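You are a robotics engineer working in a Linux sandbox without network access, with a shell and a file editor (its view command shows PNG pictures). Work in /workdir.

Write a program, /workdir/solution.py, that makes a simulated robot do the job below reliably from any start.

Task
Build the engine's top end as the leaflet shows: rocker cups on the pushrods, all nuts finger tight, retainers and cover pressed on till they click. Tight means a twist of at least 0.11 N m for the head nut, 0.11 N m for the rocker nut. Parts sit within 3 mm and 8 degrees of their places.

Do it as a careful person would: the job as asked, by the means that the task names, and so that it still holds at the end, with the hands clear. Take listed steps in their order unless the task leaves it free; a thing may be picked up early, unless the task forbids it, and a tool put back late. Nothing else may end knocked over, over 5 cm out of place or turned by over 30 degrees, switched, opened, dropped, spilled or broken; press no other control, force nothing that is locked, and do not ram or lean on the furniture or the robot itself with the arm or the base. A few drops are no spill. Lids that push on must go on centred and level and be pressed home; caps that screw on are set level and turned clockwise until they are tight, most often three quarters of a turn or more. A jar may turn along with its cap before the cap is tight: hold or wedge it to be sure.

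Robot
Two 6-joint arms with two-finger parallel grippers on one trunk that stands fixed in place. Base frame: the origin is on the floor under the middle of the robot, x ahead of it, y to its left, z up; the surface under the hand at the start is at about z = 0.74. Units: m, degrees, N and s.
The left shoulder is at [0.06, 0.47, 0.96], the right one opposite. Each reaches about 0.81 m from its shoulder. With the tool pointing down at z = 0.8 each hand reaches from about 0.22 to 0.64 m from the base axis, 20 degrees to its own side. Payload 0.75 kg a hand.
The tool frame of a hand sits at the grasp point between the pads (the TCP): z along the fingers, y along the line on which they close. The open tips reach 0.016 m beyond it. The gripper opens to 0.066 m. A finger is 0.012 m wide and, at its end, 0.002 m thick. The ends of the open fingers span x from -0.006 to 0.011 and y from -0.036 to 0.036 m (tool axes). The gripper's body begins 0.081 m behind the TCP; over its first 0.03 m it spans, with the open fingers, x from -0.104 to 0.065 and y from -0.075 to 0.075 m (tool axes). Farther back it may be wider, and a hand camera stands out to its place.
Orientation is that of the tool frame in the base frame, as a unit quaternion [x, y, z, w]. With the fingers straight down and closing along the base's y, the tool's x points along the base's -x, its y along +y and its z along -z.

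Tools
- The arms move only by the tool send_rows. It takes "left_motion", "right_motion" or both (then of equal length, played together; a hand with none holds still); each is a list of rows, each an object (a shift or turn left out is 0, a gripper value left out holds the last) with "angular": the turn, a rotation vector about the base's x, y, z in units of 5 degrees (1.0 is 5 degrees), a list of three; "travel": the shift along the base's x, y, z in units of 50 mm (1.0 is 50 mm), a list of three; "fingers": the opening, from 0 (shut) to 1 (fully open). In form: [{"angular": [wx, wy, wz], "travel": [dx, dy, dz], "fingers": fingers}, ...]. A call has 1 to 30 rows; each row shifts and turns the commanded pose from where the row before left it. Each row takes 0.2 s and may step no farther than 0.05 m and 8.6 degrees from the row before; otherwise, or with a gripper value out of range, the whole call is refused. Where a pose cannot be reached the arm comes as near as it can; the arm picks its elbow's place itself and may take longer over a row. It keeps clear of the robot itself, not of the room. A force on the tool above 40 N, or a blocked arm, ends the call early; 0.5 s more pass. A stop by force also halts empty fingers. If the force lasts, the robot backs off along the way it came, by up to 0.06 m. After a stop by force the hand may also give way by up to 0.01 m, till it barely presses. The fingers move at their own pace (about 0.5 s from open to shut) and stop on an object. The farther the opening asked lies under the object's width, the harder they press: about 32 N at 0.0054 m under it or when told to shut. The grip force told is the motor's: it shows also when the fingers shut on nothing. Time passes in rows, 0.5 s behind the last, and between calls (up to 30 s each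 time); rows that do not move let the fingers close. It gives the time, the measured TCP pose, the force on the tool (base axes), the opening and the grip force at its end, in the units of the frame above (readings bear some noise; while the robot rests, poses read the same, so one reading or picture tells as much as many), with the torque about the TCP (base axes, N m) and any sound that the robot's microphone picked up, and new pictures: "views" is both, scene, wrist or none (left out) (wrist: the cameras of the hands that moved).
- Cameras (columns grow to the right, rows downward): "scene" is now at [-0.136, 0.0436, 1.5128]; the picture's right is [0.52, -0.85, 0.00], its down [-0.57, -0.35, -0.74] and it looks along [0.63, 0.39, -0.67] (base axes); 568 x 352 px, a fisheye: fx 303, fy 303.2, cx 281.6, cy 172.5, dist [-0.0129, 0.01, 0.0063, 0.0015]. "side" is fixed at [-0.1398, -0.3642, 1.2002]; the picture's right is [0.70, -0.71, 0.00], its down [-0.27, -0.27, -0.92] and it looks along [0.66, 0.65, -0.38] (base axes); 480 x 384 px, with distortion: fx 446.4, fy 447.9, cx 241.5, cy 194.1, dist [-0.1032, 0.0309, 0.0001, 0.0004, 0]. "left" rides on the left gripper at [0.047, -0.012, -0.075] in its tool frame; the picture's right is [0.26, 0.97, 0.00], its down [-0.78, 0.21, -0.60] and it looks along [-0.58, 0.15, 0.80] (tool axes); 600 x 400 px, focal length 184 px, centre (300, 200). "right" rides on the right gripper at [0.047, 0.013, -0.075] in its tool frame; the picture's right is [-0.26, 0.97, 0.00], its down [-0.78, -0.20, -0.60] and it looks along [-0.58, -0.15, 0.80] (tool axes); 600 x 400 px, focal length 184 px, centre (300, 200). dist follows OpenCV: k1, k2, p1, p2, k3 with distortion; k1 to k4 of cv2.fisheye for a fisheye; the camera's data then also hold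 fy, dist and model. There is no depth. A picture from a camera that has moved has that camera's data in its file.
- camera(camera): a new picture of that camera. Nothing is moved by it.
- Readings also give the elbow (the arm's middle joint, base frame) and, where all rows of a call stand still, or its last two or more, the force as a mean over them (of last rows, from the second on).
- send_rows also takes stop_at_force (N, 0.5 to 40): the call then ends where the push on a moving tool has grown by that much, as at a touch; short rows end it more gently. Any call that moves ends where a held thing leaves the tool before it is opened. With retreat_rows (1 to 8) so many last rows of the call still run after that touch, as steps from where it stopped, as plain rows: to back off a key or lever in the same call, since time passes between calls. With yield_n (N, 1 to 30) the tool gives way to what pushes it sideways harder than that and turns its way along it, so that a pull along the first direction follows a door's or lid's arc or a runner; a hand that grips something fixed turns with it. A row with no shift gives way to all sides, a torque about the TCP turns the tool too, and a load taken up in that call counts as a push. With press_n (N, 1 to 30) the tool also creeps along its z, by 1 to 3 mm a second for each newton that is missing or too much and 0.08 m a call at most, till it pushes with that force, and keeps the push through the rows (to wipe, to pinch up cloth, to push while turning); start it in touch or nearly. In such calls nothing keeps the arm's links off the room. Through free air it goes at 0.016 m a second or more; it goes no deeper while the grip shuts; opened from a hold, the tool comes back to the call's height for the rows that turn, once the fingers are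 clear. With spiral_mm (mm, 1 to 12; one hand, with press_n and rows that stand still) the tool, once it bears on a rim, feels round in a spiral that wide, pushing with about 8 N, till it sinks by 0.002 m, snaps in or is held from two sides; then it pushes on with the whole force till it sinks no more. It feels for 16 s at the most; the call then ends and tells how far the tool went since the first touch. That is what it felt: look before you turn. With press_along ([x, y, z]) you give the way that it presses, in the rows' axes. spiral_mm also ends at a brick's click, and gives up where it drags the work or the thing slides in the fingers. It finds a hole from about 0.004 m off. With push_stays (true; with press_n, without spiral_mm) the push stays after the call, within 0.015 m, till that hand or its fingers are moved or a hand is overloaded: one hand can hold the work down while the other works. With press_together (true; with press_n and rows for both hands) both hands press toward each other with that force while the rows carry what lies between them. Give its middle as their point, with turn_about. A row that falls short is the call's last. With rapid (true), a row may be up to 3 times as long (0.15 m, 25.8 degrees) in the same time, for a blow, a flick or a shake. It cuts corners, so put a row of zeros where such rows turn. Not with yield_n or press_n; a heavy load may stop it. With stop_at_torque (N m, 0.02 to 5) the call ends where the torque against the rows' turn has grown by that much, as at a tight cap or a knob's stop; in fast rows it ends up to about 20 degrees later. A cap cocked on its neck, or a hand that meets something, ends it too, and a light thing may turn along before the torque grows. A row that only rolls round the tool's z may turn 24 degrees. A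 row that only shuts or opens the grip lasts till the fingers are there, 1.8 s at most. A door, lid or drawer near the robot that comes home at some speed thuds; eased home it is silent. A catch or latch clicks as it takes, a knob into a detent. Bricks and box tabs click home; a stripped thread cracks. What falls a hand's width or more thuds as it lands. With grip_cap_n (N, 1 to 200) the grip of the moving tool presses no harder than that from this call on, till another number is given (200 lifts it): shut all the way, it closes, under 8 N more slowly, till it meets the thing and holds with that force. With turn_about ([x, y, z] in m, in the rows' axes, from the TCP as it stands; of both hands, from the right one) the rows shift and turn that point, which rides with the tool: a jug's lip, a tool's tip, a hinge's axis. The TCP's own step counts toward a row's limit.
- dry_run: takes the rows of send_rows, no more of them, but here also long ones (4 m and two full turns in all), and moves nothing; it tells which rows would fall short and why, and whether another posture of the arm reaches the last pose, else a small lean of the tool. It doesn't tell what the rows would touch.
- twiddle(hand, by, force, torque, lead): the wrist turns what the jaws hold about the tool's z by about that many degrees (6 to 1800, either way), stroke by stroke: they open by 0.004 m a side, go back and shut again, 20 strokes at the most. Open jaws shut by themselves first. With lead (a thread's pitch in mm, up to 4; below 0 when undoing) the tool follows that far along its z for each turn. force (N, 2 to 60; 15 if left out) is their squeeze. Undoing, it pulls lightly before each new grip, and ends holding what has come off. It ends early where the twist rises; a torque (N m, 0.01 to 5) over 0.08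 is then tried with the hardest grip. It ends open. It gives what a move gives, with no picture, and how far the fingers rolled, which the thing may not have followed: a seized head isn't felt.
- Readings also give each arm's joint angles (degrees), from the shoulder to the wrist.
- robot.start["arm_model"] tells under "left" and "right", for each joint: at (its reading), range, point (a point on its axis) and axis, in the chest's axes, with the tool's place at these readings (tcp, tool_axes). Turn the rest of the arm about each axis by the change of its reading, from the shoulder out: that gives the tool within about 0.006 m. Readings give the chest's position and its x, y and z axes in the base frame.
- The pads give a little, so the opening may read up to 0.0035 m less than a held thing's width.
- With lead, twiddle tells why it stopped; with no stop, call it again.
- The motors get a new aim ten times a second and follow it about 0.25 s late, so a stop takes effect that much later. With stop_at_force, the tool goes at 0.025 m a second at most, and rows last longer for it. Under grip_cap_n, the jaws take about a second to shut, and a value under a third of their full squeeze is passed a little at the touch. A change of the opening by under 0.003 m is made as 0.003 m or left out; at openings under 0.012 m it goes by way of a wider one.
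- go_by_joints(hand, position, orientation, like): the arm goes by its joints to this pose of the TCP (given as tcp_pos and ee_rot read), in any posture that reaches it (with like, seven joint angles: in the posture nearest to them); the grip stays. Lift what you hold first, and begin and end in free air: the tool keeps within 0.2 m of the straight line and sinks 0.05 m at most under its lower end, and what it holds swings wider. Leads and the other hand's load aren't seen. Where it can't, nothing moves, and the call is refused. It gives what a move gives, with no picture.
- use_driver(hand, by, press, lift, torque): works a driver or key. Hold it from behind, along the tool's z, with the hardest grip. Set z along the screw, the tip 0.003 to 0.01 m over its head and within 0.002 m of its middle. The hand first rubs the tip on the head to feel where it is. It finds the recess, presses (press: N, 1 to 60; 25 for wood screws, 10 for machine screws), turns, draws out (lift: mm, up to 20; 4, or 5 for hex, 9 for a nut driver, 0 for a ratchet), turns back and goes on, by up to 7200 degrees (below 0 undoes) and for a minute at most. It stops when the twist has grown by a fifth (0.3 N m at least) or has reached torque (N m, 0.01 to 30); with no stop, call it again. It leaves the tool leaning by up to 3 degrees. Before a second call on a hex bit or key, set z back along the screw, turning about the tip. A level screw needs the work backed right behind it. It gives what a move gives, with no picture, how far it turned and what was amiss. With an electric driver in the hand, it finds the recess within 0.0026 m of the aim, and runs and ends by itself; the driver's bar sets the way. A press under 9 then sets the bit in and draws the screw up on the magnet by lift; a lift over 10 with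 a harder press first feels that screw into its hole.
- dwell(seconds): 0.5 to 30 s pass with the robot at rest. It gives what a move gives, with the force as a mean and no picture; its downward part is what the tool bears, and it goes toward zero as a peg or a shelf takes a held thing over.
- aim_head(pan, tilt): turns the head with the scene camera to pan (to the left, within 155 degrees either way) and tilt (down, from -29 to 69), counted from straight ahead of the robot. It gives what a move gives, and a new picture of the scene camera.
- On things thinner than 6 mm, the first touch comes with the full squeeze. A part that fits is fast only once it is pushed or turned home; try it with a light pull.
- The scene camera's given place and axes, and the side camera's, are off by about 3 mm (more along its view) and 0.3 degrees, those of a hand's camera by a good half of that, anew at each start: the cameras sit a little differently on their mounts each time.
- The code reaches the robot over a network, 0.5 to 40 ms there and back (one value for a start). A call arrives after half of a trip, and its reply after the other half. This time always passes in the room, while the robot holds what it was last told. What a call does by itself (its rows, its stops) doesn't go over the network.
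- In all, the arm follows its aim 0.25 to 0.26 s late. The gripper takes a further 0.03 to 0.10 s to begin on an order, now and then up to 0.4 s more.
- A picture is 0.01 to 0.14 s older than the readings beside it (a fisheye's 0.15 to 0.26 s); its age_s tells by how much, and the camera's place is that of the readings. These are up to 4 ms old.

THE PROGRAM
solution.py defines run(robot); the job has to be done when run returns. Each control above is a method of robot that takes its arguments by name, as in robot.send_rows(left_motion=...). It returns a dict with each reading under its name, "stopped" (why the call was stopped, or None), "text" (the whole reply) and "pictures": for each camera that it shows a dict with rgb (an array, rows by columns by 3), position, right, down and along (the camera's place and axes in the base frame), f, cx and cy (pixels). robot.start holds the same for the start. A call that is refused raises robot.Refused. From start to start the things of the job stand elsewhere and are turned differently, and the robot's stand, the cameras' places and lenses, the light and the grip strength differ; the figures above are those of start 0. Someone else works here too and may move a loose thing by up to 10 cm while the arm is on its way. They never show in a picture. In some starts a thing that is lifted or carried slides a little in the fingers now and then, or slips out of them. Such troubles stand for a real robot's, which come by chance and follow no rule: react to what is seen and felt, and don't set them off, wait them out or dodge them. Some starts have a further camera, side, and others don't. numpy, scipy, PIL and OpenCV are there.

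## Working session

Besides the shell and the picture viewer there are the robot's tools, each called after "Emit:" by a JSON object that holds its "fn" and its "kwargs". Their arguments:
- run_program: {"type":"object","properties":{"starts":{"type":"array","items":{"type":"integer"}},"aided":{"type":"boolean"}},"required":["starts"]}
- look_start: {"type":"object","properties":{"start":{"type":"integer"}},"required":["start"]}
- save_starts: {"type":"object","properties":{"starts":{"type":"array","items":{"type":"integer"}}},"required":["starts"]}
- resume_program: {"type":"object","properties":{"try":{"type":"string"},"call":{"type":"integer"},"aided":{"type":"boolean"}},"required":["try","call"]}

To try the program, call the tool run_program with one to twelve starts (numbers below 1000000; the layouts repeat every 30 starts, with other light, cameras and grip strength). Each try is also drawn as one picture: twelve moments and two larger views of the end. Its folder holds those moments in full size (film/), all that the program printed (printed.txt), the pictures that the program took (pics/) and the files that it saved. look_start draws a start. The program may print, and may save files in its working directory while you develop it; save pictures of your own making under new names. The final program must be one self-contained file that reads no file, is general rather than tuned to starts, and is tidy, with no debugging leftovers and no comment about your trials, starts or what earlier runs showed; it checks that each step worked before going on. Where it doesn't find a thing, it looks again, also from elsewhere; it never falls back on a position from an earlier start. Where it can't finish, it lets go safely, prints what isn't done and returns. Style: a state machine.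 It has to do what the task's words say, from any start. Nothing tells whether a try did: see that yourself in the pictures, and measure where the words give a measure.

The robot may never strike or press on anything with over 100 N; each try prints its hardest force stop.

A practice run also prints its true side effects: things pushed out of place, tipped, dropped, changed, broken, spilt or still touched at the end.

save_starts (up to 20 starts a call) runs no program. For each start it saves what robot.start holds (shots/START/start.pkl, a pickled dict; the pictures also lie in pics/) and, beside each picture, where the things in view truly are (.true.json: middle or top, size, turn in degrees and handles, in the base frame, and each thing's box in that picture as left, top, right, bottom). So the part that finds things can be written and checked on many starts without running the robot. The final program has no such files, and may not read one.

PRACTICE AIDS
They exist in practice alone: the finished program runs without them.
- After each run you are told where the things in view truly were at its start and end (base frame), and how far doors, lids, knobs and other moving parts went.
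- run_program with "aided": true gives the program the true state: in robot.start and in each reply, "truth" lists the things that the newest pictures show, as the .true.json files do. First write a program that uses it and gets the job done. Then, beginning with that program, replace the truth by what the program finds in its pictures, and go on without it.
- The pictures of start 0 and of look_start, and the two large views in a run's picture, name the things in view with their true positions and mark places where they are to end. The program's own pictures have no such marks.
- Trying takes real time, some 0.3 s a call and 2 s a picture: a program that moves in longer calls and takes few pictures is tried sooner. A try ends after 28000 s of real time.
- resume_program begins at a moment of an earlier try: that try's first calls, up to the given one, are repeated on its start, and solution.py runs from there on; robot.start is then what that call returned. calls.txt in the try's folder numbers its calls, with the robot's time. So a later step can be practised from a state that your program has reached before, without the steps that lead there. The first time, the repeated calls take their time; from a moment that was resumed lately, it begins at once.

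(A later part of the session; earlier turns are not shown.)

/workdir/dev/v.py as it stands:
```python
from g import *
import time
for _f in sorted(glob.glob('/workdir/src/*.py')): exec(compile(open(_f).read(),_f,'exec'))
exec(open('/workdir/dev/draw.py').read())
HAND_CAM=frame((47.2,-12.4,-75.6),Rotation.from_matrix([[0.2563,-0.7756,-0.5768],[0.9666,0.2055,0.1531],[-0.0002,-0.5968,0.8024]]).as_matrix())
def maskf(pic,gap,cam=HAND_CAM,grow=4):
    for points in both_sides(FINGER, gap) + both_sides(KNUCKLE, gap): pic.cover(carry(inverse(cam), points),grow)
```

```bash
cd /workdir; cat src/f_world.py
```

```text
# ------------------------------------------------------------------ where things are, and where the hand truly is

OFFSETS, SAGS, DRIFT, FLANGE, MOUNT = (slice(6 * i, 6 * i + 6) for i in range(5))
DRIFT_SIZE = np.radians([0.08, 0.08, 0.1, 0.2, 0.2, 0.25])
HAND = "hand"
SEEN = 0.42


class Thing:
    def __init__(self, kind, pose, parent, slot):
        self.kind = kind
        self.pose = pose          # in its parent's frame
        self.parent = parent      # a thing, HAND, or None for the room
        self.slot = slot          # of its pose's error in the filter
        self.watched = False      # fitted by itself, not as a piece of its parent
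        self.shape = kind.shape
        self.support = None       # in the newest picture; None if it was hardly in view
        self.least = SEEN         # the support at which it counts as seen


def is_seen(thing):
    return (thing.support or 0.0) > thing.least


class World:
    """A Kalman filter over the errors of the arm's readings, the camera's mount and the poses of all things."""

    def __init__(self, chain, start):
        self.chain = chain
        tool = frame(np.array(start["left_tcp_pos"]) * 1000, Rotation.from_quat(start["left_ee_rot"]).as_matrix())
        self.mount = inverse(tool) @ Picture(start["pictures"]["left"]).pose
        self.flange = np.eye(4)
        self.errors = np.zeros(18)
        self.spread = np.diag(np.r_[np.radians([1.2, 0.6, 0.8, 3.5, 2.5, 2.5]), np.radians([0.01, 0.3, 0.3, 0.6, 0.6, 0.01]), DRIFT_SIZE,
                                    0.5, 0.5, 0.5, np.radians([0.3, 0.3, 0.3]), 1, 1, 3, np.radians([0.12, 0.12, 0.12])] ** 2)
        self.things = []
        self.q = chain.rest
        self.shunned = []    # poses of the tool that have led to trouble

    def angle_errors(self, q):
        return self.errors[OFFSETS] + self.errors[SAGS] * self.chain.loads(q) + self.errors[DRIFT]

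    def true_angles(self, q):
        return q + self.angle_errors(q)

    def tool(self, q=None):
        return self.chain.pose(self.true_angles(self.q if q is None else q)) @ self.flange

    def solve(self, pose, q=None):
        """The joint readings at which the tool truly has this pose, or None if there are none."""
        wanted = pose @ inverse(self.flange)
        if norm(wanted[:3, 3] - WRIST * wanted[:3, 2] - self.chain.shoulder) > REACH + 7:
            return None
        q = self.chain.seed(wanted) if q is None else self.true_angles(q)
        for _ in range(20):
            reached, motions = self.chain.forward(q)
            step = np.linalg.solve(motions, difference(wanted, reached))
            q = q + step * min(1.0, 0.4 / (abs(step).max() + 1e-12))
            if abs(step).max() < 1e-4:
                q = q - self.angle_errors(q - self.angle_errors(q))
                inside = (q > self.chain.limits[:, 0] + 0.1).all() and (q < self.chain.limits[:, 1] - 0.1).all()
                return q if inside and q[2] > 18 * DEG else None
        return None

    def brought(self, q, point, place):
        """The joint readings at which a point of the tool is at a place, with the wrist's joints as they are in q."""
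        q = q.copy()
        for _ in range(6):
            pose, motions = self.chain.forward(self.true_angles(q))
            reached = carry(pose @ self.flange, point)
            if norm(place - reached) < 0.02:
                break
            slope = motions[:3, :3] + np.cross(motions[3:, :3].T, reached - pose[:3, 3]).T
            q[:3] += np.clip(np.linalg.solve(slope.T @ slope + 25 * np.eye(3), slope.T @ (place - reached)), -0.2, 0.2)
            q[2] = max(q[2], 17 * DEG)
        return q if norm(place - reached) < 3 else None

    def shuns(self, pose):
        return any(norm(change[:2]) < 15 and norm(change[3:]) < 14 * DEG for change in (difference(pose, other) for other in self.shunned))

    def wrist_bend(self, pose):
        """The wrist is hard to steer where it is nearly straight."""
        q = self.solve(pose)
        return 0.0 if q is None else q[4]

    def arm_is_at(self, q):
        """The part of the arm's error that no model explains fades as the arm moves on, and new error grows."""
        keep = np.ones(len(self.spread))
        keep[DRIFT] = math.exp(-norm((q - self.q) * (1, 1, 1, 0.6, 0.6, 0.4)) / (30 * DEG) - 0.004)
        self.errors[DRIFT] *= keep[DRIFT]
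        self.spread *= np.outer(keep, keep)
        self.spread[DRIFT, DRIFT] += np.diag((1 - keep[DRIFT] ** 2) * DRIFT_SIZE ** 2)
        self.q = q

    def add(self, kind, pose, parent=None):
        size = len(self.spread)
        self.spread = np.pad(self.spread, (0, 6))
        self.things.append(Thing(kind, pose, parent, slice(size, size + 6)))
        return self.things[-1]

    def loosen(self, thing, motions):
        self.spread[thing.slot, thing.slot] += motions @ motions.T

    def put(self, thing, parent, pose, motions):
        """Forgets where a thing was."""
        thing.parent, thing.pose = parent, pose
        self.spread[thing.slot, :] = self.spread[:, thing.slot] = 0
        self.loosen(thing, motions)

    def pose(self, thing):
        if thing is None:
            return np.eye(4)
        return self.tool() if thing == HAND else self.pose(thing.parent) @ thing.pose

    def slopes(self, thing):
        """How each unknown of the filter moves a thing (base frame, about its origin)."""
        if thing is None:
            return np.zeros((6, len(self.spread)))
        if thing != HAND:
            slopes = self.slopes(thing.parent)
            slopes[:, thing.slot] += adjoint(self.pose(thing))
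            return slopes
        pose, motions = self.chain.forward(self.true_angles(self.q))
        slopes = self.slopes(None)
        slopes[:, OFFSETS] = slopes[:, DRIFT] = adjoint(frame(pose[:3, 3])) @ motions
        slopes[:, SAGS] = slopes[:, OFFSETS] * self.chain.loads(self.q)
        slopes[:, FLANGE] = adjoint(pose @ self.flange)
        return slopes

    def hand_over(self, thing, parent):
        """From now on the thing goes with another parent."""
        pose = self.pose(thing)
        change = np.eye(len(self.spread))
        change[thing.slot] = adjoint(inverse(pose)) @ (self.slopes(thing) - self.slopes(parent))
        self.spread = change @ self.spread @ change.T
        thing.parent, thing.pose = parent, inverse(self.pose(parent)) @ pose

    def turn_over(self, thing):
        """Takes the other end of a thing whose ends are alike for its top."""
        change = np.eye(len(self.spread))
        change[thing.slot, thing.slot] = adjoint(thing.kind.over_end)
        thing.pose, self.spread = thing.pose @ thing.kind.over_end, change @ self.spread @ change.T

    def lay(self, thing, pose):
        """A loose thing has been found at pose; a long one may be propped up at one end."""
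        give = 3 if thing.kind is PUSHROD and carry(pose, thing.kind.middle)[2] > TABLE + 5 else 1
        self.put(thing, None, pose, slack((1.5, 1.5, give), (give, give, 4), frame(thing.kind.middle, pose[:3, :3].T)))

    def correct(self, change):
        self.errors += change[:18]
        self.flange, self.mount = moved(self.flange, change[FLANGE]), moved(self.mount, change[MOUNT])
        for thing in self.things:
            thing.pose = moved(thing.pose, change[thing.slot])

    def tell(self, slopes, misses, sigmas):
        """Takes in what is known without a picture: slopes times the unknowns should come to misses."""
        gain = self.spread @ slopes.T @ np.linalg.inv(slopes @ self.spread @ slopes.T + np.diag(np.square(sigmas)))
        self.correct(gain @ misses)
        self.spread -= gain @ slopes @ self.spread

    def family(self, thing):
        """The shape of a thing with all that is fitted along with it."""
        shape = Shape().add(thing.shape)
        for child in self.things:
            if child.parent is thing and not child.watched:
                shape.add(self.family(child), child.pose)
        return shape

    def camera(self):
        return self.tool() @ self.mount

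    def observe(self, picture, thing, shape, screens=(), least=0.45, blur=(0.12, 0.06), count=4):
        """Fits a thing in a picture of the hand's camera, and learns from it if the picture bears it out."""
        pose, camera = self.pose(thing), self.camera()
        slopes = self.slopes(thing) - self.slopes(HAND)
        slopes[:, MOUNT] -= adjoint(camera)
        slopes = adjoint(inverse(pose)) @ slopes
        floor = slack(*blur, inverse(pose) @ self.tool()) if thing is None else slack(*blur)
        motions = np.linalg.cholesky(slopes @ self.spread @ slopes.T + floor @ floor.T)
        fit = picture.fit(shape, inverse(camera) @ pose, motions, screens, count)
        if fit.support > least:
            gain = self.spread @ slopes.T @ np.linalg.inv(motions).T
            self.correct(gain @ fit.offset)
            self.spread -= gain @ (np.eye(6) - fit.spread) @ gain.T
            self.spread = (self.spread + self.spread.T) / 2
        return fit

    def mask_fingers(self, picture, gap):
        for points in both_sides(FINGER, gap) + both_sides(KNUCKLE, gap):
            picture.cover(carry(inverse(self.mount), points), 1)

    def screens(self, thing, shapes):
        back = inverse(self.camera())
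        return [(shape, back @ self.pose(other)) for other, shape in shapes.items() if other is not thing]

    def shapes(self):
        return {thing: self.family(thing) for thing in self.things if thing.watched}

    def length_in_view(self, picture, thing, shapes, tool):
        """How much of a thing's outline the hand's camera would see from this pose of the tool, in pixels."""
        def in_camera(other):
            carried = other.parent == HAND
            return inverse(self.mount) @ other.pose if carried else inverse(tool @ self.mount) @ self.pose(other)

        screens = [(shape, in_camera(other)) for other, shape in shapes.items() if other is not thing]
        return np.minimum(picture.outline(shapes[thing], in_camera(thing), screens)[2], 4).sum()

    def allow_slip(self, picture, thing, shapes):
        """A part may slide down between the pads or, more rarely, swing round in them; the picture tells whether it has."""
        guess, screens = inverse(self.mount) @ thing.pose, self.screens(thing, shapes)
        pivot = inverse(thing.pose) @ flat(3, 0, 10)
        slide = slack((0.2, 0.2, 2.5), 0.3, frame(axes=self.pose(thing)[:3, :3].T))
        swing = slack((3, 0.3, 3), (1, 7, 1), pivot)
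        stay, angles = picture.fit(thing.shape, guess, slack(0.3, 0.5), screens, 0), np.radians([0, -20, 20, -40, 40])
        if stay.support > 0.35:
            picture, angles = picture.without(screens, (thing.shape, guess)), [0.0]
            stay = picture.fit(thing.shape, guess, slack(0.3, 0.5), screens, 0)
        trials = [(guess @ pivot @ frame(axes=spin((0, angle, 0))) @ inverse(pivot), swing, 0.22) for angle in angles]
        bar, ways = stay.evidence, None
        for start, motions, margin in [(guess, slide, 0.13)] + trials:
            fit = picture.fit(thing.shape, start, motions, screens, 6)
            gain = fit.evidence - margin * max(stay.length, 60)
            if fit.support > 0.36 + margin and gain > bar:
                thing.pose, ways, bar = self.mount @ fit.pose, motions, gain
        if ways is not None:
            self.loosen(thing, ways / 4)
        self.loosen(thing, slide / 10)

    def reconsider(self, picture, thing, pose, motions, margin):
        """Takes a thing to be at another pose, if the picture bears that out better by margin."""
        fit = picture.fit(thing.shape, inverse(self.camera()) @ pose, motions, self.screens(thing, self.shapes()))
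        if fit.length < 25 or fit.support < max(0.45, (thing.support or 0) + margin):
            return False
        self.put(thing, thing.parent, inverse(self.pose(thing.parent)) @ self.camera() @ fit.pose, motions / 2)
        thing.support = fit.support
        return True

    def sight_rod(self, picture, thing):
        """A pushrod swings or slides easily between the pads, and only its ends show which, and by how much."""
        guess, screens = inverse(self.mount) @ thing.pose, self.screens(thing, self.shapes())
        picture = picture.without(screens, (thing.shape, guess))
        ways = [slack((0.3, 0.2, 0), (0.4, 3, 0), inverse(thing.pose) @ flat(3, 0, 7)), slack((0.2, 0.2, 2.5), (0.2, 0.2, 0))]
        self.loosen(thing, max(ways, key=lambda way: picture.fit(ROD_ENDS, guess, way, screens, 10).evidence))
        self.observe(picture, thing, ROD_ENDS, screens, count=10)

    def touched_down(self, thing, early):
        """The tip of a held rod has met something that much sooner than expected, so it lies farther off than it looked."""
        tip, axis = thing.pose[:3, 3], thing.pose[:3, 2]
        pivot, sight = tip + axis * (axis @ ((3, 0, 7) - tip)), unit(tip - self.mount[:3, 3])
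        tip = tip - sight * early / (self.tool()[2, :3] @ sight)
        thing.pose = frame(tip, swing(axis, unit(pivot - tip)) @ thing.pose[:3, :3])

    def study(self, picture, gap):
        """Fits all watched things in a picture of the hand's camera, the best seen first."""
        self.mask_fingers(picture, gap)
        shapes = self.shapes()
        lengths = {thing: self.length_in_view(picture, thing, shapes, self.tool()) for thing in shapes}
        for thing in sorted(shapes, key=lambda t: -lengths[t]):
            thing.support = None
            if lengths[thing] > (150 if thing.kind.tints else 25):
                if thing.parent == HAND:
                    self.allow_slip(picture, thing, shapes)
                thing.support = self.observe(picture, thing, shapes[thing], self.screens(thing, shapes), thing.least + 0.03).support

    def pinch(self, thing, spot):
        """The shutting pads draw a spot of a part to their middle and square the part up."""
        self.hand_over(thing, HAND)
        kind, thing.least = thing.kind, SEEN
        self.loosen(thing, slack((0.4, 5, 0.4), (5, 1.0, 5 if kind.period or lean(self.pose(thing)) > 1 else 0.1), frame(spot, thing.pose[:3, :3].T)))
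        for _ in range(2):
            closing, ways = thing.pose[1, :3], [UP]
            if abs(closing[2]) > 0.7:
                ways = list(np.eye(3)[:2])
            elif kind.closings:
                ways.append(np.cross(UP, min((spin(c * DEG * UP)[:, 0] for c in kind.closings), key=lambda v: v @ closing)))
            slopes = np.zeros((1 + len(ways), len(self.spread)))
            slopes[:, thing.slot] = [np.r_[closing, np.cross(spot, closing)]] + [np.r_[0, 0, 0, np.cross(way, closing)] for way in ways]
            misses = [-carry(thing.pose, spot)[1]] + [-closing @ way for way in ways]
            self.tell(slopes, np.array(misses), [0.25] + [0.7 * DEG] * len(ways))
```

```bash
cd /workdir; cat src/g_find.py src/i_survey.py
```

```text
# ------------------------------------------------------------------ finding the big things from afar

WORK_AREA = np.mgrid[120:860:8.0, -350:950:8.0, TABLE:TABLE + 1].reshape(3, -1).T


def table_places(picture, camera, tints):
    """The places of the work area that lie within the outline of the table's top."""
    green = sample(tints["table"], picture.project(carry(inverse(camera), WORK_AREA))[:, None])[:, 0] > 0.6
    grid = green.reshape(len(np.unique(WORK_AREA[:, 0])), -1).astype(np.uint8)
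    grid = cv2.morphologyEx(grid, cv2.MORPH_OPEN, np.ones((4, 4), np.uint8))
    if not grid.any():
        return WORK_AREA
    patches = cv2.connectedComponents(grid)[1]
    sizes = np.bincount(patches[patches > 0])
    grid = (sizes[patches] > sizes.max() / 12).astype(np.uint8)
    cv2.fillConvexPoly(grid, cv2.convexHull(cv2.findNonZero(grid)), 1)
    return WORK_AREA[cv2.erode(grid, np.ones((5, 5), np.uint8)).ravel() > 0]


def colour_peaks(picture, camera, tints, kind, places, count):
    """The places, out of a list, round which the picture shows the colours of a kind of thing."""
    back, score = inverse(camera), np.zeros(len(places))
    for name, points, weight in kind.tints:
        where = picture.project(carry(back, places[:, None] + points + kind.rest * UP))
        score += weight * sample(tints[name] * picture.free, where).mean(1)
    peaks = []
    while len(peaks) < count and score.max() > 0.2:
        peaks.append((places[score.argmax()] + kind.rest * UP, score.max()))
        score[norm(places - places[score.argmax()], axis=1) < 45] = 0
    return peaks


def find_from_afar(picture, camera, tints, kind, shape, screens, places):
    """The pose of a big thing that stands somewhere on the table, and how well the picture bears it out."""
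    back, best = inverse(camera), (None, 0.0)
    centred = Shape().add(shape, flat(*-kind.at[:2] * (kind is TRAY)))
    peaks = colour_peaks(picture, camera, tints, kind, places, 14)
    for rank, (place, score) in enumerate(peaks):
        if best[1] > 0.4 and (rank > 2 or score < 0.7 * peaks[0][1]):
            break
        size = np.ptp(shape.edges[:, :2], axis=0).max()
        yaws = np.arange(-120 * DEG, -60 * DEG, 0.03) if kind is LEAFLET else np.arange(0, kind.period, 14 / size)
        guesses = [flat(*place, yaw) for yaw in yaws]
        for _, pose in picture.sweep(centred, camera, guesses, 150 if kind is LEAFLET else 0.1 * size + 12, 3 + size / 150)[:6]:
            fit = picture.fit(centred, back @ pose, slack((3, 3, 1), (0, 0, 3)), screens, 1)
            if fit.support > best[1]:
                pose = camera @ fit.pose @ flat(*-kind.at[:2] * (kind is TRAY))
                best = flat(*pose[:2, 3], TABLE + kind.rest, heading(pose)), fit.support
    return best


class Scene:
    """The hand's picture, cleared of all that the other things account for, in which a stray thing is looked for."""

    def __init__(self, world, picture, thing, around, table):
        self.kind, self.around, self.room = thing.kind, around, Room(world, [thing])
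        self.camera, self.back = world.camera(), inverse(world.camera())
        picture, self.screens = copy.copy(picture), []
        picture.free = picture.free.copy()
        for other in world.things:
            skin = carry(self.back @ world.pose(other), other.kind.skin)
            if other.kind is TRAY:
                self.screens.append((other.shape, self.back @ world.pose(other)))
            elif other is not thing and other.kind is not STAND and skin[:, 2].max() > 10:
                picture.cover(skin[skin[:, 2] > 10], 2 + (other.kind is LEAFLET) * 4)
        self.picture = picture.without(self.screens, (Shape(), np.eye(4)))
        self.places = np.mgrid[-280:281:2.5, -280:281:2.5, 0:1].reshape(3, -1).T + around
        self.places[:, 2] = self.room.floor(self.places)
        seen = carry(self.back, self.places)
        on_table = cKDTree(table[:, :2]).query(self.places[:, :2], distance_upper_bound=7)[0] < 7
        self.in_view = (seen[:, 2] > 40) & (norm(seen, axis=1) < 450) & on_table
        self.stain = self.picture.stain(self.kind, seen[self.in_view & (self.places[:, 2] == TABLE)][::7])

    def spots(self, around, span, refuted):
        """The places within span round a place at which the thing's colour shows most."""
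        places, side = self.places + min(self.kind.width, self.kind.height) / 2 * UP, math.isqrt(len(self.places))
        stain = sample(self.stain, self.picture.project(carry(self.back, places)).reshape(side, side, 2)) * self.in_view.reshape(side, side)
        blur = (2 + self.kind.size / 6) / 2.5
        score = (cv2.GaussianBlur(stain, (0, 0), blur) - cv2.GaussianBlur(stain, (0, 0), 3 * blur)).ravel()
        away = norm((places - around)[:, :2], axis=1)
        score *= (away < span) / (1 + (away / 200) ** 2)
        for place in refuted:
            score[norm((places - place)[:, :2], axis=1) < 12] = 0
        spots, least = [], max(0.015, 0.25 * score.max())
        while len(spots) < 5 and score.max() > least:
            spots.append(places[score.argmax()])
            score[norm(places - spots[-1], axis=1) < 10 + self.kind.size / 2] = 0
        return spots

    def guesses(self, spot):
        """The poses in which the thing may rest near a spot, as far as they run with the picture's edges."""
        kind, found = self.kind, []
        for rest in kind.rests:
            period = (kind.period or 0.1) if lean(rest) < 0.1 else math.pi * (2 - kind.even)
            for level in set(self.room.floor(spot + disc(kind.size / 2, 0)).round()):
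                if abs(level - spot[2]) < 40:
                    poses = [flat(*spot[:2], level, yaw) @ rest for yaw in np.arange(0, period, min(7 / kind.size, 0.35))]
                    found += self.picture.sweep(kind.shape, self.camera, poses, 6 + kind.size / 4, 1.2 + kind.size / 80)[:2]
        return [pose for _, pose in sorted(found, key=lambda f: -f[0])[:12]]

    def weigh(self, guess, at_home=False):
        """The thing's pose near a guess, and how well the picture bears it out; at home it may stand in a hole."""
        kind, picture = self.kind, self.picture
        motions = slack((1.5, 1.5, 0.7), (2, 2, 4), frame(kind.middle, guess[:3, :3].T))
        fit = picture.fit(kind.shape, self.back @ guess, motions, self.screens, 2)
        whole = np.minimum(picture.outline(kind.shape, fit.pose, anywhere=True)[2], 4).sum()
        contrast = picture.stands_out(self.stain, carry(fit.pose, kind.skin))
        score = fit.support * min(1.0, fit.length / (0.6 * whole + 1)) * (0.5 + 0.7 * contrast)
        return self.camera @ fit.pose, score * (1.25 if at_home else self.room.bears(kind, self.camera @ fit.pose))

    def find(self, span, home=None, refuted=(), other=None):
        """The likeliest pose of the thing within span, and its score; another scene that shows the place has a say in it."""
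        scenes = [self] + [other] * bool(other)
        guesses = [guess for scene in scenes for spot in scene.spots(self.around, span, refuted) for guess in scene.guesses(spot)]
        if home is not None and norm((home[:3, 3] - self.around)[:2]) < span:
            guesses.append(home)
        best = (None, 0.0)
        for guess in guesses:
            poses, scores = zip(*[scene.weigh(guess, guess is home) for scene in scenes])
            if min(scores) > 0 and np.mean(scores) > best[1]:
                best = poses[np.argmax(np.multiply(scores, (1.3, 1)[:len(scores)]))], np.mean(scores)
        return best
# ------------------------------------------------------------------ looking for things

RIGHT_REST = (300.0, -480.0, 1030.0)
LOOKOUT = frame((290, 500, 1080), pointing(0))
HEAD_AIMS = ((28, 48), (40, 52), (15, 44))


def stances_round(place, distances, heights, tilts):
    """Poses of the tool all round a place, with the camera looking toward it."""
    return [frame(place + height * UP - distance * spin(yaw * UP)[:, 0], pointing(yaw, tilt * DEG))
            for yaw in np.radians(range(-150, 151, 30)) for distance in distances for height in heights for tilt in tilts]


class Scout:
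    """Finds the big things with the head's camera, and all else with the hand's."""

    def __init__(self, robot, hand):
        self.robot, self.hand, self.world = robot, hand, hand.world
        self.table = WORK_AREA     # the places on the table that the arm reaches
        self.ground = WORK_AREA    # those amid the kit

    def clear_view(self):
        """Parks the right arm, which has no part in the work, and lifts the left one out of the head's view."""
        arm, reply = self.hand.arm, self.robot.start
        for _ in range(4):
            shift = np.array(RIGHT_REST) - np.array(reply["right_tcp_pos"]) * 1000
            count = int(norm(shift) / 30)
            if count:
                reply = arm.take(self.robot.send_rows(right_motion=[{"travel": (shift / (count + 1) / 50).tolist()}] * (count + 1), views="none"))
        arm.relax()
        self.hand.note(False)
        self.hand.follow(self.hand.timed([arm.q, self.world.solve(LOOKOUT)])[0], OPEN)

    def find_big(self, things):
        """Looks for big things on the table, from three aims of the head if need be. Returns those not found."""
        world, missing = self.world, list(things)
        for pan, tilt in HEAD_AIMS:
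            picture = Picture(self.robot.aim_head(pan=pan, tilt=tilt)["pictures"]["scene"])
            back = inverse(picture.pose)
            tints = picture.tints(carry(back, WORK_AREA[abs(WORK_AREA[:, :2] - (450, 350)).max(1) < 220]))
            places = table_places(picture, picture.pose, tints)
            places = places[norm((places - world.chain.shoulder)[:, :2], axis=1) < REACH + WRIST]
            self.table = places if self.table is WORK_AREA else np.unique(np.r_[self.table, places], axis=0)
            for thing in list(missing):
                for other in world.things:
                    if other.kind.tints and other.parent is None and other not in missing:
                        picture.cover(carry(back @ other.pose, other.kind.skin), 1)
                pose, support = find_from_afar(picture, picture.pose, tints, thing.kind, world.family(thing), (), places)
                if support > 0.3:
                    world.put(thing, None, pose, slack((6, 6, 1), (0.1, 0.1, 1.5)))
                    missing.remove(thing)
            if not missing:
                break
        return missing

    def find_kit(self):
        world, kit = self.world, {}
        for kind in (BLOCK, TRAY, GASKET, COVER, LEAFLET, CYLINDER_HEAD):
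            kit[kind] = [world.add(kind, np.eye(4))]
            kit[kind][0].watched = kind is not LEAFLET
        big = list(world.things)
        for kind, places in TRAY_PLACES.items():
            kit[kind] = [world.add(kind, flat(x, y), kit[TRAY][0]) for x, y in places]
        for thing in self.find_big(big):
            if thing.kind is not LEAFLET:
                raise Trouble(f"the {thing.kind.name} is nowhere to be seen")
            world.things.remove(thing)
        hull = cv2.convexHull(np.concatenate([carry(thing.pose, thing.kind.skin)[:, :2] for thing in big if thing.watched]).astype(np.float32))
        self.ground = np.array([place for place in WORK_AREA[::2] if cv2.pointPolygonTest(hull, place[:2], True) > 22])
        cover = kit[COVER][0]
        if abs(wrap(heading(cover.pose) - heading(kit[BLOCK][0].pose))) > 90 * DEG:
            cover.pose = cover.pose @ flat(yaw=math.pi)
        return kit

    def gauge_arm(self, kit):
        """Learns where the fingers are in the hand's picture, and how the arm's readings err."""
        world, hand = self.world, self.hand
        block, tray = world.pose(kit[BLOCK][0])[:3, 3], carry(world.pose(kit[TRAY][0]), (0, 60, 0))
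        world.observe(Picture(self.robot.camera(camera="left")["pictures"]["left"]), HAND, finger_shape(hand.arm.gap), least=0.3)
        hand.travel(frame((block[0] - 30, block[1], TABLE + 300), pointing(0)), look=False)
        picture = Picture(self.robot.camera(camera="left")["pictures"]["left"])
        world.mask_fingers(picture, hand.arm.gap)
        everything = Shape()
        for thing, shape in world.shapes().items():
            everything.add(shape, world.pose(thing))
        world.observe(picture, None, everything, least=0.25, blur=(4, 0.5), count=10)
        world.study(picture, hand.arm.gap)
        for (x, y, _), height, yaw, tilt in ((block, 230, -70, 5), (tray, 170, -40, 20), (block, 200, 50, 15), (block, 170, 0, 0)):
            goal = hand.drawn_in(frame((x, y, TABLE + height), pointing(yaw * DEG, tilt * DEG)))
            if world.solve(goal) is not None:
                hand.travel(goal)

    def turned_round(self, thing):
        """From afar a big thing looks much the same either way round; the hand's picture decides."""
        pose = self.world.pose(thing) @ flat(yaw=math.pi)
        return self.world.reconsider(self.hand.picture, thing, pose, slack((5, 5, 1), (0.5, 0.5, 2)), 0.05)

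    def aimed_at(self, place, distance, yaws):
        """Poses of the tool from which the camera has a place in its free view, beside the fingers."""
        toward = math.atan2(*(place - self.world.chain.shoulder)[1::-1])
        target = self.world.mount[:3, 3] + distance * unit((-0.2, 0.07, 1))
        turns = [pointing(toward + yaw * DEG, tilt * DEG) for tilt in (0, 15, 30, 45) for yaw in yaws]
        return [frame(place - axes @ target, axes) for axes in turns]

    def look_close(self, thing, pose, home=None, scene=None):
        """Tells whether a thing is about at pose, and learns how it lies there."""
        kind, place = thing.kind, carry(pose, thing.kind.middle)
        self.world.lay(thing, pose)
        self.hand.view(thing, [tool for far in (135, 175) for tool in self.aimed_at(place, far + kind.size, range(-120, 121, 40))], OPEN)
        pose, score = Scene(self.world, self.hand.picture, thing, place, self.table).find(25 + kind.size / 3, home, other=scene)
        if score < (0.33 if kind.size < 50 else 0.44):
            return False
        self.world.lay(thing, pose)
        thing.least = 0.27
        return True

    def find_again(self, thing, around, home, refuted):
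        """Looks for a stray thing from more and more places; refuted gathers the spots that turn out to be something else."""
        world, hand = self.world, self.hand
        around = np.r_[around[:2], TABLE + 10]
        lookouts = [(around, yaw) for yaw in (0, 75, -75)] + [(around + 130 * spin(bearing * DEG * UP)[:, 0], 0) for bearing in range(0, 360, 60)]
        for place, yaw in lookouts:
            stances = hand.usable([tool for far in (250, 320) for tool in self.aimed_at(place, far + thing.kind.size / 3, [yaw])], OPEN)
            if stances:
                hand.travel(stances[0], OPEN)
            scene = Scene(world, hand.picture, thing, around, self.table)
            pose, score = scene.find(270, home, refuted)
            if score > 0.27:
                if self.look_close(thing, pose, home, scene):
                    return
                refuted.append(carry(pose, thing.kind.middle))
        if thing.kind.tints:
            hand.travel(LOOKOUT, look=False)
            if not self.find_big([thing]):
                return
        refuted.clear()
        raise Trouble(f"the {thing.kind.name} is nowhere to be seen")
```

```bash
cd /workdir; cat src/h_hand.py; cat dev/h.py
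```

```text
# ------------------------------------------------------------------ moving the hand among the things


class Trouble(Exception):
    """A step did not work out."""


class Room:
    """All that the hand may run into; in a tight corner, things may have to give by a few millimetres."""

    def __init__(self, world, without=(), give=0.0):
        self.give = give
        self.items = [(thing.kind, inverse(world.pose(thing)), norm(thing.kind.skin, axis=1).max())
                      for thing in world.things if thing.parent != HAND and thing not in without] + [(PLINTH, np.eye(4), math.inf)]

    def clearance(self, points, sizes=0.0, enough=30.0):
        sizes = np.broadcast_to(sizes, len(points))
        least = min(enough, (points[:, 2] - TABLE - sizes).min())
        for kind, back, radius in self.items:
            local = carry(back, points)
            near = norm(local, axis=1) - sizes < radius + least
            if near.any():
                least = min(least, (kind.shape.distance(local[near]) - sizes[near]).min() + self.give)
        return least

    def floor(self, points):
        """The height of what lies uppermost at each of these places."""
        tops = [kind.shape.top(carry(back, points)) + inverse(back)[2, 3] for kind, back, _ in self.items if kind not in (LEAFLET, PLINTH)]
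        return np.max(tops + [np.full(len(points), TABLE)], axis=0)

    def bears(self, kind, pose):
        """Whether a thing at pose rests on something and runs into nothing."""
        return self.clearance(carry(raised(pose, 3.5), kind.skin)) > -2.0 and self.clearance(carry(pose, kind.skin)) < 3.0


class Hand:
    """The left hand: it goes to true poses, and looks."""

    def __init__(self, robot):
        self.robot = robot
        self.arm = Arm(robot)
        self.world = World(self.arm.chain, robot.start)
        self.picture = None
        self.grip_gap = 0.0    # between the pads, when they shut on what they hold

    @property
    def held(self):
        return next((thing for thing in self.world.things if thing.parent == HAND), None)

    def has_lost_hold(self):
        return self.held and self.arm.gap < self.grip_gap - 3.5

    def bear(self, weight):
        """A change of the payload bends the arm in a way that the readings do not show."""
        change = weight - self.arm.stiction.payload
        self.world.spread[OFFSETS, OFFSETS] += np.diag(np.radians([0.005, 0.03, 0.03, 0.06, 0.06, 0.02]) * change) ** 2
        self.arm.stiction.payload = weight

    def note(self, look):
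        """Takes in the arm's newest reply."""
        self.world.arm_is_at(self.arm.q)
        if look:
            data = self.arm.reply.get("pictures", {}).get("left") or self.robot.camera(camera="left")["pictures"]["left"]
            self.picture = Picture(data)
            self.world.study(self.picture, self.arm.gap)

    def look(self):
        self.arm.reply.pop("pictures", None)
        self.note(True)

    def follow(self, path, opening=None, look=False, free=True):
        done = self.arm.follow(path, opening, look, free)
        if self.has_lost_hold():
            self.note(False)
            raise Trouble(f"the {self.held.kind.name} has left the fingers")
        self.note(look)
        return done

    def fingers(self, opening, look=False, **options):
        self.arm.fingers(opening, look, **options)
        self.note(look)

    def line(self, goal, step=8.0, point=(0, 0, TIP), still=0.7, **options):
        """Goes straight to goal. Wrist joints that would turn by less than `still` degrees stay at rest, since they
        move in jerks; so does a wrist that cannot follow. The arm's big joints bring a point of the tool to its place."""
        world, now, start = self.world, self.arm.q, self.world.tool()
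        change = difference(goal, start)
        count = int(max(norm(change[:3]) / step, norm(change[3:]) / (6 * DEG))) + 1
        poses, path = [nudged(start, share * change) for share in np.arange(1, count + 1) / count], [now]
        for pose in poses:
            q = world.solve(pose, path[-1])
            path.append(path[-1] if q is None else q)
        path = np.array(path[1:])
        resting = abs(path[-1] - now) < np.radians([0, 0, 0, still, still, still])
        path[:, resting] = now[resting]
        path = [world.brought(q, point, carry(pose, point)) for q, pose in zip(path, poses)]
        if any(q is None for q in path):
            raise Trouble("a pose is out of reach")
        path = np.array(path)
        idle = abs(path - now).max(0) < 0.025 * DEG
        path[:, idle] = now[idle]
        return self.follow(path, **options)

    def home_in(self, goal, beside, above, tries=4, step=3.0, point=(0, 0, TIP), free=True):
        """Goes to a goal that each new picture corrects, till a point of the tool is near enough to its place."""
        for _ in range(tries):
            self.line(goal(), step, point, look=True, free=free)
            miss = carry(self.world.tool(), point) - carry(goal(), point)
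            if norm(miss[:2]) < beside and abs(miss[2]) < above:
                return True
        return False

    def drawn_in(self, pose):
        """The pose, drawn toward the shoulder as far as it takes to reach it."""
        away = pose[:3, 3] - WRIST * pose[:3, 2] - self.world.chain.shoulder
        allowed = math.sqrt(max((REACH - 16) ** 2 - away[2] ** 2, 0))
        return frame(pose[:3, 3] - unit(away * (1, 1, 0)) * max(0.0, norm(away[:2]) - allowed), pose[:3, :3])

    def risen(self, pose, q, height):
        """The joint readings that far over a pose; where the wrist cannot follow, it stays as it is."""
        if height < 1:
            return q
        pose = self.drawn_in(raised(pose, height))
        above = self.world.solve(pose, q)
        return above if above is not None and abs(above - q).max() < 70 * DEG else self.world.brought(q, (0, 0, 0), pose[:3, 3])

    def body(self, gaps):
        points, sizes = (np.concatenate(part) for part in zip(*[hand_points(gap) for gap in gaps]))
        if self.held:
            skin = carry(self.held.pose, self.held.kind.skin)
            points, sizes = np.r_[points, skin], np.r_[sizes, np.zeros(len(skin))]
        return points, sizes

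    def travel(self, goal, opening=None, look=True):
        """Goes to goal over everything: up, across and down, no higher than it has to."""
        world, room = self.world, Room(self.world)
        start, first, last = world.tool(), self.arm.q, world.solve(goal)
        if last is None:
            raise Trouble("a pose is out of reach")
        points, sizes = self.body([self.arm.gap] if opening is None else np.linspace(self.arm.gap, opening, 3))

        def clearance(q):
            return room.clearance(carry(world.tool(q), points), sizes)

        ends, best = (clearance(first), clearance(last)), (-1e9, None)
        low, high = sorted((start[2, 3], goal[2, 3]))
        for level in [low] + list(np.arange(high, max(high, TABLE + 340) + 1, 20)):
            corners = [first]
            for pose, q in ((start, first), (goal, last)):
                corners.append(self.risen(pose, q, level - pose[2, 3]))
            if any(q is None for q in corners):
                continue
            path, way = self.timed(corners + [last])
            wanted = np.minimum(18, np.minimum(ends[0] - 1.5 + 0.25 * way, ends[1] - 1.5 + 0.25 * (way[-1] - way)))
            spare = min(clearance(q) - need for q, need in zip(path, wanted))
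            if spare > best[0]:
                best = spare, path
            if spare > 0:
                break
        if best[0] < -12 or not self.follow(best[1], opening, look):
            world.shunned.append(goal)
            raise Trouble("the arm's way is barred")

    def usable(self, stances, opening=None):
        room, (points, sizes) = Room(self.world), self.body([opening or self.arm.gap])
        stances = [tool for tool in stances if self.world.solve(tool) is not None and not self.world.shuns(tool)]
        return [tool for tool in stances if room.clearance(carry(tool, points), sizes) > 14]

    def view(self, thing, stances, opening=None):
        """Goes to the one of these poses from which a thing is seen best, and looks."""
        stances, shapes = self.usable(stances, opening), self.world.shapes()
        if stances:
            self.travel(max(stances, key=lambda tool: self.world.length_in_view(self.picture, thing, shapes, tool)), opening)

    def timed(self, corners):
        """Rows through a list of joint angles, slow at the corners; and the way covered at each row."""
        path, way = [], [0.0]
        for a, b in zip(corners, corners[1:]):
            change = difference(self.world.chain.pose(b), self.world.chain.pose(a))
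            length = max(norm(change[:3]), 4.0 * abs(b - a).max() / DEG)
            if length > 0.5:
                count = int(length / 24 + 2.2)
                shares = (1 - np.cos(np.arange(1, count + 1) * math.pi / count)) / 2
                path += [a + share * (b - a) for share in shares]
                way += list(way[-1] + shares * length)
        return (path, np.array(way[1:])) if path else ([corners[-1]], np.zeros(1))
"""Development harness: logging, checkpoints."""
import os
for _k in ('OMP_NUM_THREADS','OPENBLAS_NUM_THREADS'): os.environ[_k]='1'
from v import *
from rec import *
import v as _v, io, re, sys
np.set_printoptions(suppress=True,linewidth=200,precision=2)
KINDS={k.name:k for k in vars(_v).values() if isinstance(k,Kind)}
LOG=[None]
def log(*a):
    if LOG[0] is None: LOG[0]=open('log.txt','w')
    print(*a,file=LOG[0],flush=True)
QUIET=[False];NOTES=[]
def both(*a):
    if sys.exc_info()[0] and issubclass(sys.exc_info()[0],ValueError): log(traceback.format_exc())
    log('!!',*a)
    if not QUIET[0]: print(*a)
    elif not re.search('DROP|let fall',str(a[0])): NOTES.append('['+str(a[0])[:40]+']')
_v.print=both
class P(pickle.Pickler):
    def persistent_id(s,o):
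        if isinstance(o,Kind): return 'k'+o.name
        if isinstance(o,(Rec,Play)): return 'robot'
        if isinstance(o,Picture): return 'none'
        if isinstance(o,Shape):
            for k in KINDS.values():
                if k.shape is o: return 's'+k.name
        if isinstance(o,np.ndarray) and o.ndim==3 and o.dtype==np.uint8: return 'none'
def save(b,tag=''):
    with open('ck_%04d_%.2f.pkl'%(b.robot.n,b.hand.arm.reply['t']),'wb') as f: P(f).dump((b,b.robot.n))
def restore(path,robot):
    class U(pickle.Unpickler):
        def persistent_load(s,i): return robot if i=='robot' else None if i=='none' else KINDS[i[1:]] if i[0]=='k' else KINDS[i[1:]].shape
    b,robot.n=U(open(path,'rb')).load();return upgrade(b)
def begin(robot):
    robot=Rec(robot)
    if robot.start['t']>1:
        c=glob.glob('/workdir/runs/*_start%s/ck_*.pkl'%os.getcwd().split('start')[-1]);c=[f for f in c if abs(float(f.split('_')[-1][:-4])-robot.start['t'])<2.5]
        for f in sorted(c,reverse=True):
            b=restore(f,robot)
            if np.abs(np.array(b.hand.arm.reply['left_joint angles'])-robot.start['left_joint angles']).max()<0.25:
                both('resumed',f);b.arm.__dict__.setdefault('commanded',b.arm.chain.pose(b.arm.aim));robot.base=robot.n;robot._put('resumed',{},f)
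                [setattr(j,'idle',getattr(j,'idle',[])) or setattr(j,'strokes',getattr(j,'strokes',0)) for j in b.jobs];b.hand.picture=Picture(robot.start['pictures']['left']);b.world.mask_fingers(b.hand.picture,b.arm.gap);return b
        raise SystemExit('no checkpoint')
    return Builder(robot)
def pose6(p): return '%s %s'%(p[:3,3].round(1),(spin_vector(p[:3,:3])/DEG).round(1))
def state(hand):
    r=hand.arm.reply
    return 'F%s gap %.1f/%.0fN'%(np.array(r['left_ft_force']).round(0).astype(int),hand.arm.gap,r['left_grasp_force'])
def sups(w): return ' '.join('%s:%.2f'%(t.kind.name.replace(' ','')[:7],t.support) for t in w.things if t.watched and t.support is not None)
def extra(r):
    keep=[l for l in r['text'].split('\n') if not re.match(r'(t|(left|right) joints allow.*|stops so far.*|(left|right)_mean force|left_\w+( angles)?|right_\w+( angles)?|chest \w+|head pan, tilt|truth)\s*:',l)]
    return ' | '.join(keep)[:300]
B=[None]
def off():
    b=B[0]
    if b is None or b.job is None: return ''
    o=b.offset()
    return 'OFF '+pose6(o) if norm(o[:2,3])<15 else ''
def wrap_method(cls,name):
    f=getattr(cls,name)
    def g(s,*a,**k):
        r=f(s,*a,**k);w=s.world
        e=''
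        if a and isinstance(a[0],np.ndarray) and a[0].shape==(4,4):
            d=difference(w.tool(),a[0]);e='err %s %s'%((carry(w.tool(),(0,0,TIP))-carry(a[0],(0,0,TIP))).round(1),(d[3:]/DEG).round(1))
        look=k.get('look',name in('travel','look'))
        log(' ',s.robot.n,'t%.0f'%s.arm.reply['t'],name,e,state(s),sups(w) if look else '',('held %s %.0f'%(s.held.pose[:3,3].round(1),180-lean(s.held.pose)/DEG)) if s.held and look else '',off() if look else '')
        return r
    setattr(cls,name,g)
for n in('line','travel','fingers','look'): wrap_method(Hand,n)
_take=Arm.take
def take(s,reply):
    e=extra(reply) if 'text' in reply and reply is not s.robot.start else ''
    if e: log('    >>',s.robot.n,e)
    return _take(s,reply)
Arm.take=take
_roll=Arm.roll
def roll(s,angle,*a,**k):
    q=s.q[5];r=_roll(s,angle,*a,**k);b=B[0];e=''
    if b and s.reply.get('truth'):
        p=b.seat();t=[t for t in s.reply['truth'] if t['name']==b.job.kind.name and np.hypot(t['centre'][0]*1000-p[0,3],t['centre'][1]*1000-p[1,3])<20]
        if t: e='true %s %s'%(t[0]['yaw'],t[0]['centre'][2])
    log(' ',s.robot.n,'t%.0f roll %.0f>%.0f tw %.2f'%(s.reply['t'],q/DEG,s.q[5]/DEG,s.twist()),state(b.hand) if b else '',e);return r
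Arm.roll=roll
_note=Hand.note
def note(s,look):
    _note(s,look)
    if look and sys._getframe(1).f_code.co_name=='screw': log(' ',s.robot.n,'seen',sups(s.world),off(),'miss',(difference(s.world.tool(),B[0].over_nut())*[1,1,1,57,57,57]).round(1))
Hand.note=note
_slip=World.allow_slip
def slip(s,pic,thing,shapes):
    p=thing.pose;_slip(s,pic,thing,shapes)
    if p is not thing.pose: log('    SLIP',pose6(thing.pose@inverse(p)),(thing.pose[:3,3]-p[:3,3]).round(1))
World.allow_slip=slip
_find=Scene.find
def find(s,*a,**k):
    t=time.process_time();r=_find(s,*a,**k);NOTES.append('%.2f/%d'%(r[1],lean(r[0])/DEG) if r[0] is not None else '-');log('    found %.2f'%r[1],pose6(r[0])+' lean %.0f'%(lean(r[0])/DEG) if r[0] is not None else '','%.0fs'%(time.process_time()-t));return r
Scene.find=find
_study=World.study
def study(s,pic,gap):
    _study(s,pic,gap)
    if B[0]:
        back=inverse(s.camera());sh=s.shapes()
        uv=[pic.project(carry(back@s.pose(t),pic.outline(sh[t],back@s.pose(t),s.screens(t,sh))[0])).astype(np.float32) for t in sh]
        pickle.dump((uv,[t.kind.name for t in sh],cv2.imencode('.jpg',pic.rgb[:,:,::-1],[1,95])[1]),open('ov_%04d.pkl'%B[0].robot.n,'wb'))
World.study=study
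_spot=_v.choose_spot
def spot(*a):
    t=time.process_time();r=_spot(*a);held=r[0]@a[1].pose;NOTES.append('set');log('    spot tool lean %.0f'%(180-lean(r[0])/DEG),'part lean %.0f'%(lean(held)/DEG),'settles',pose6(r[1]),'%.0fs'%(time.process_time()-t));return r
_v.choose_spot=spot
def upgrade(b):
    """old checkpoints"""
    b.hand.__dict__.setdefault('grip_gap',b.arm.gap if b.hand.held else 0.)
    b.world.__dict__.setdefault('shunned',[]);b.scout.__dict__.setdefault('table',WORK_AREA[(WORK_AREA[:,1]>-130)&(WORK_AREA[:,0]>200)])
    for t in b.world.things: t.__dict__.setdefault('least',SEEN)
    for j in b.jobs: j.__dict__.setdefault('refuted',[]);j.__dict__.setdefault('until',j.stop)
    if b.job and b.job.home is None: b.job.home=b.world.pose(b.job.thing)
    g=getattr(b,'grip',None)
    if g is not None and not hasattr(g,'serves'): b.grip=Grip(g.kind,g.yaw,g.tilt,g.roll,g.rake)
    if not hasattr(b.scout,'ground'):
        pts=np.concatenate([carry(b.world.pose(t),t.kind.skin)[:,:2] for t in b.world.things if t.kind.tints and t.kind is not LEAFLET or t.kind is STAND]).astype(np.float32)
        hull=cv2.convexHull(pts);b.scout.ground=np.array([p for p in WORK_AREA[::2] if cv2.pointPolygonTest(hull,p[:2],True)>22])
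    return b
def go(b,until=None):
    B[0]=b;t0=time.process_time();last=None
    while b.state:
        if b.state!='survey' and b.robot.n!=last and b.state in('approach','carry','insert','start_nut','recover','search','tighten','press','check','regrip'): save(b);last=b.robot.n
        st=b.state;log('==',b.robot.n,st,b.job.kind.name if b.job else '','left',len(b.jobs),'tries',b.job.tries if b.job else 0,'cpu %.0f'%(time.process_time()-t0))
        b.step()
        if b.state=='recover' and b.hand.has_lost_hold():
            r=b.robot.camera(camera='scene');key=b.job.kind.name.split()[-1]
            both('DROP',b.job.kind.name,'at',b.robot.n,'t',b.arm.reply['t'],pose6(b.world.pose(b.job.thing)),'home',pose6(b.job.home),[(t['centre'],t.get('size'),t.get('yaw')) for t in r.get('truth',[]) if t['name'].endswith(key) or key=='rocker' and t['name']=='rocker arm'])
        if st=='approach' and getattr(b,'grip',None): g=b.grip;log('    %s yaw %.0f tilt %.0f rake %.0f'%(type(g).__name__,g.yaw/DEG,g.tilt/DEG,getattr(g,'rake',0)),(b.arm.q/DEG).round(0),pose6(b.world.pose(b.job.thing)))
        if until and until(b): save(b);break
def run(robot): go(begin(robot))
```

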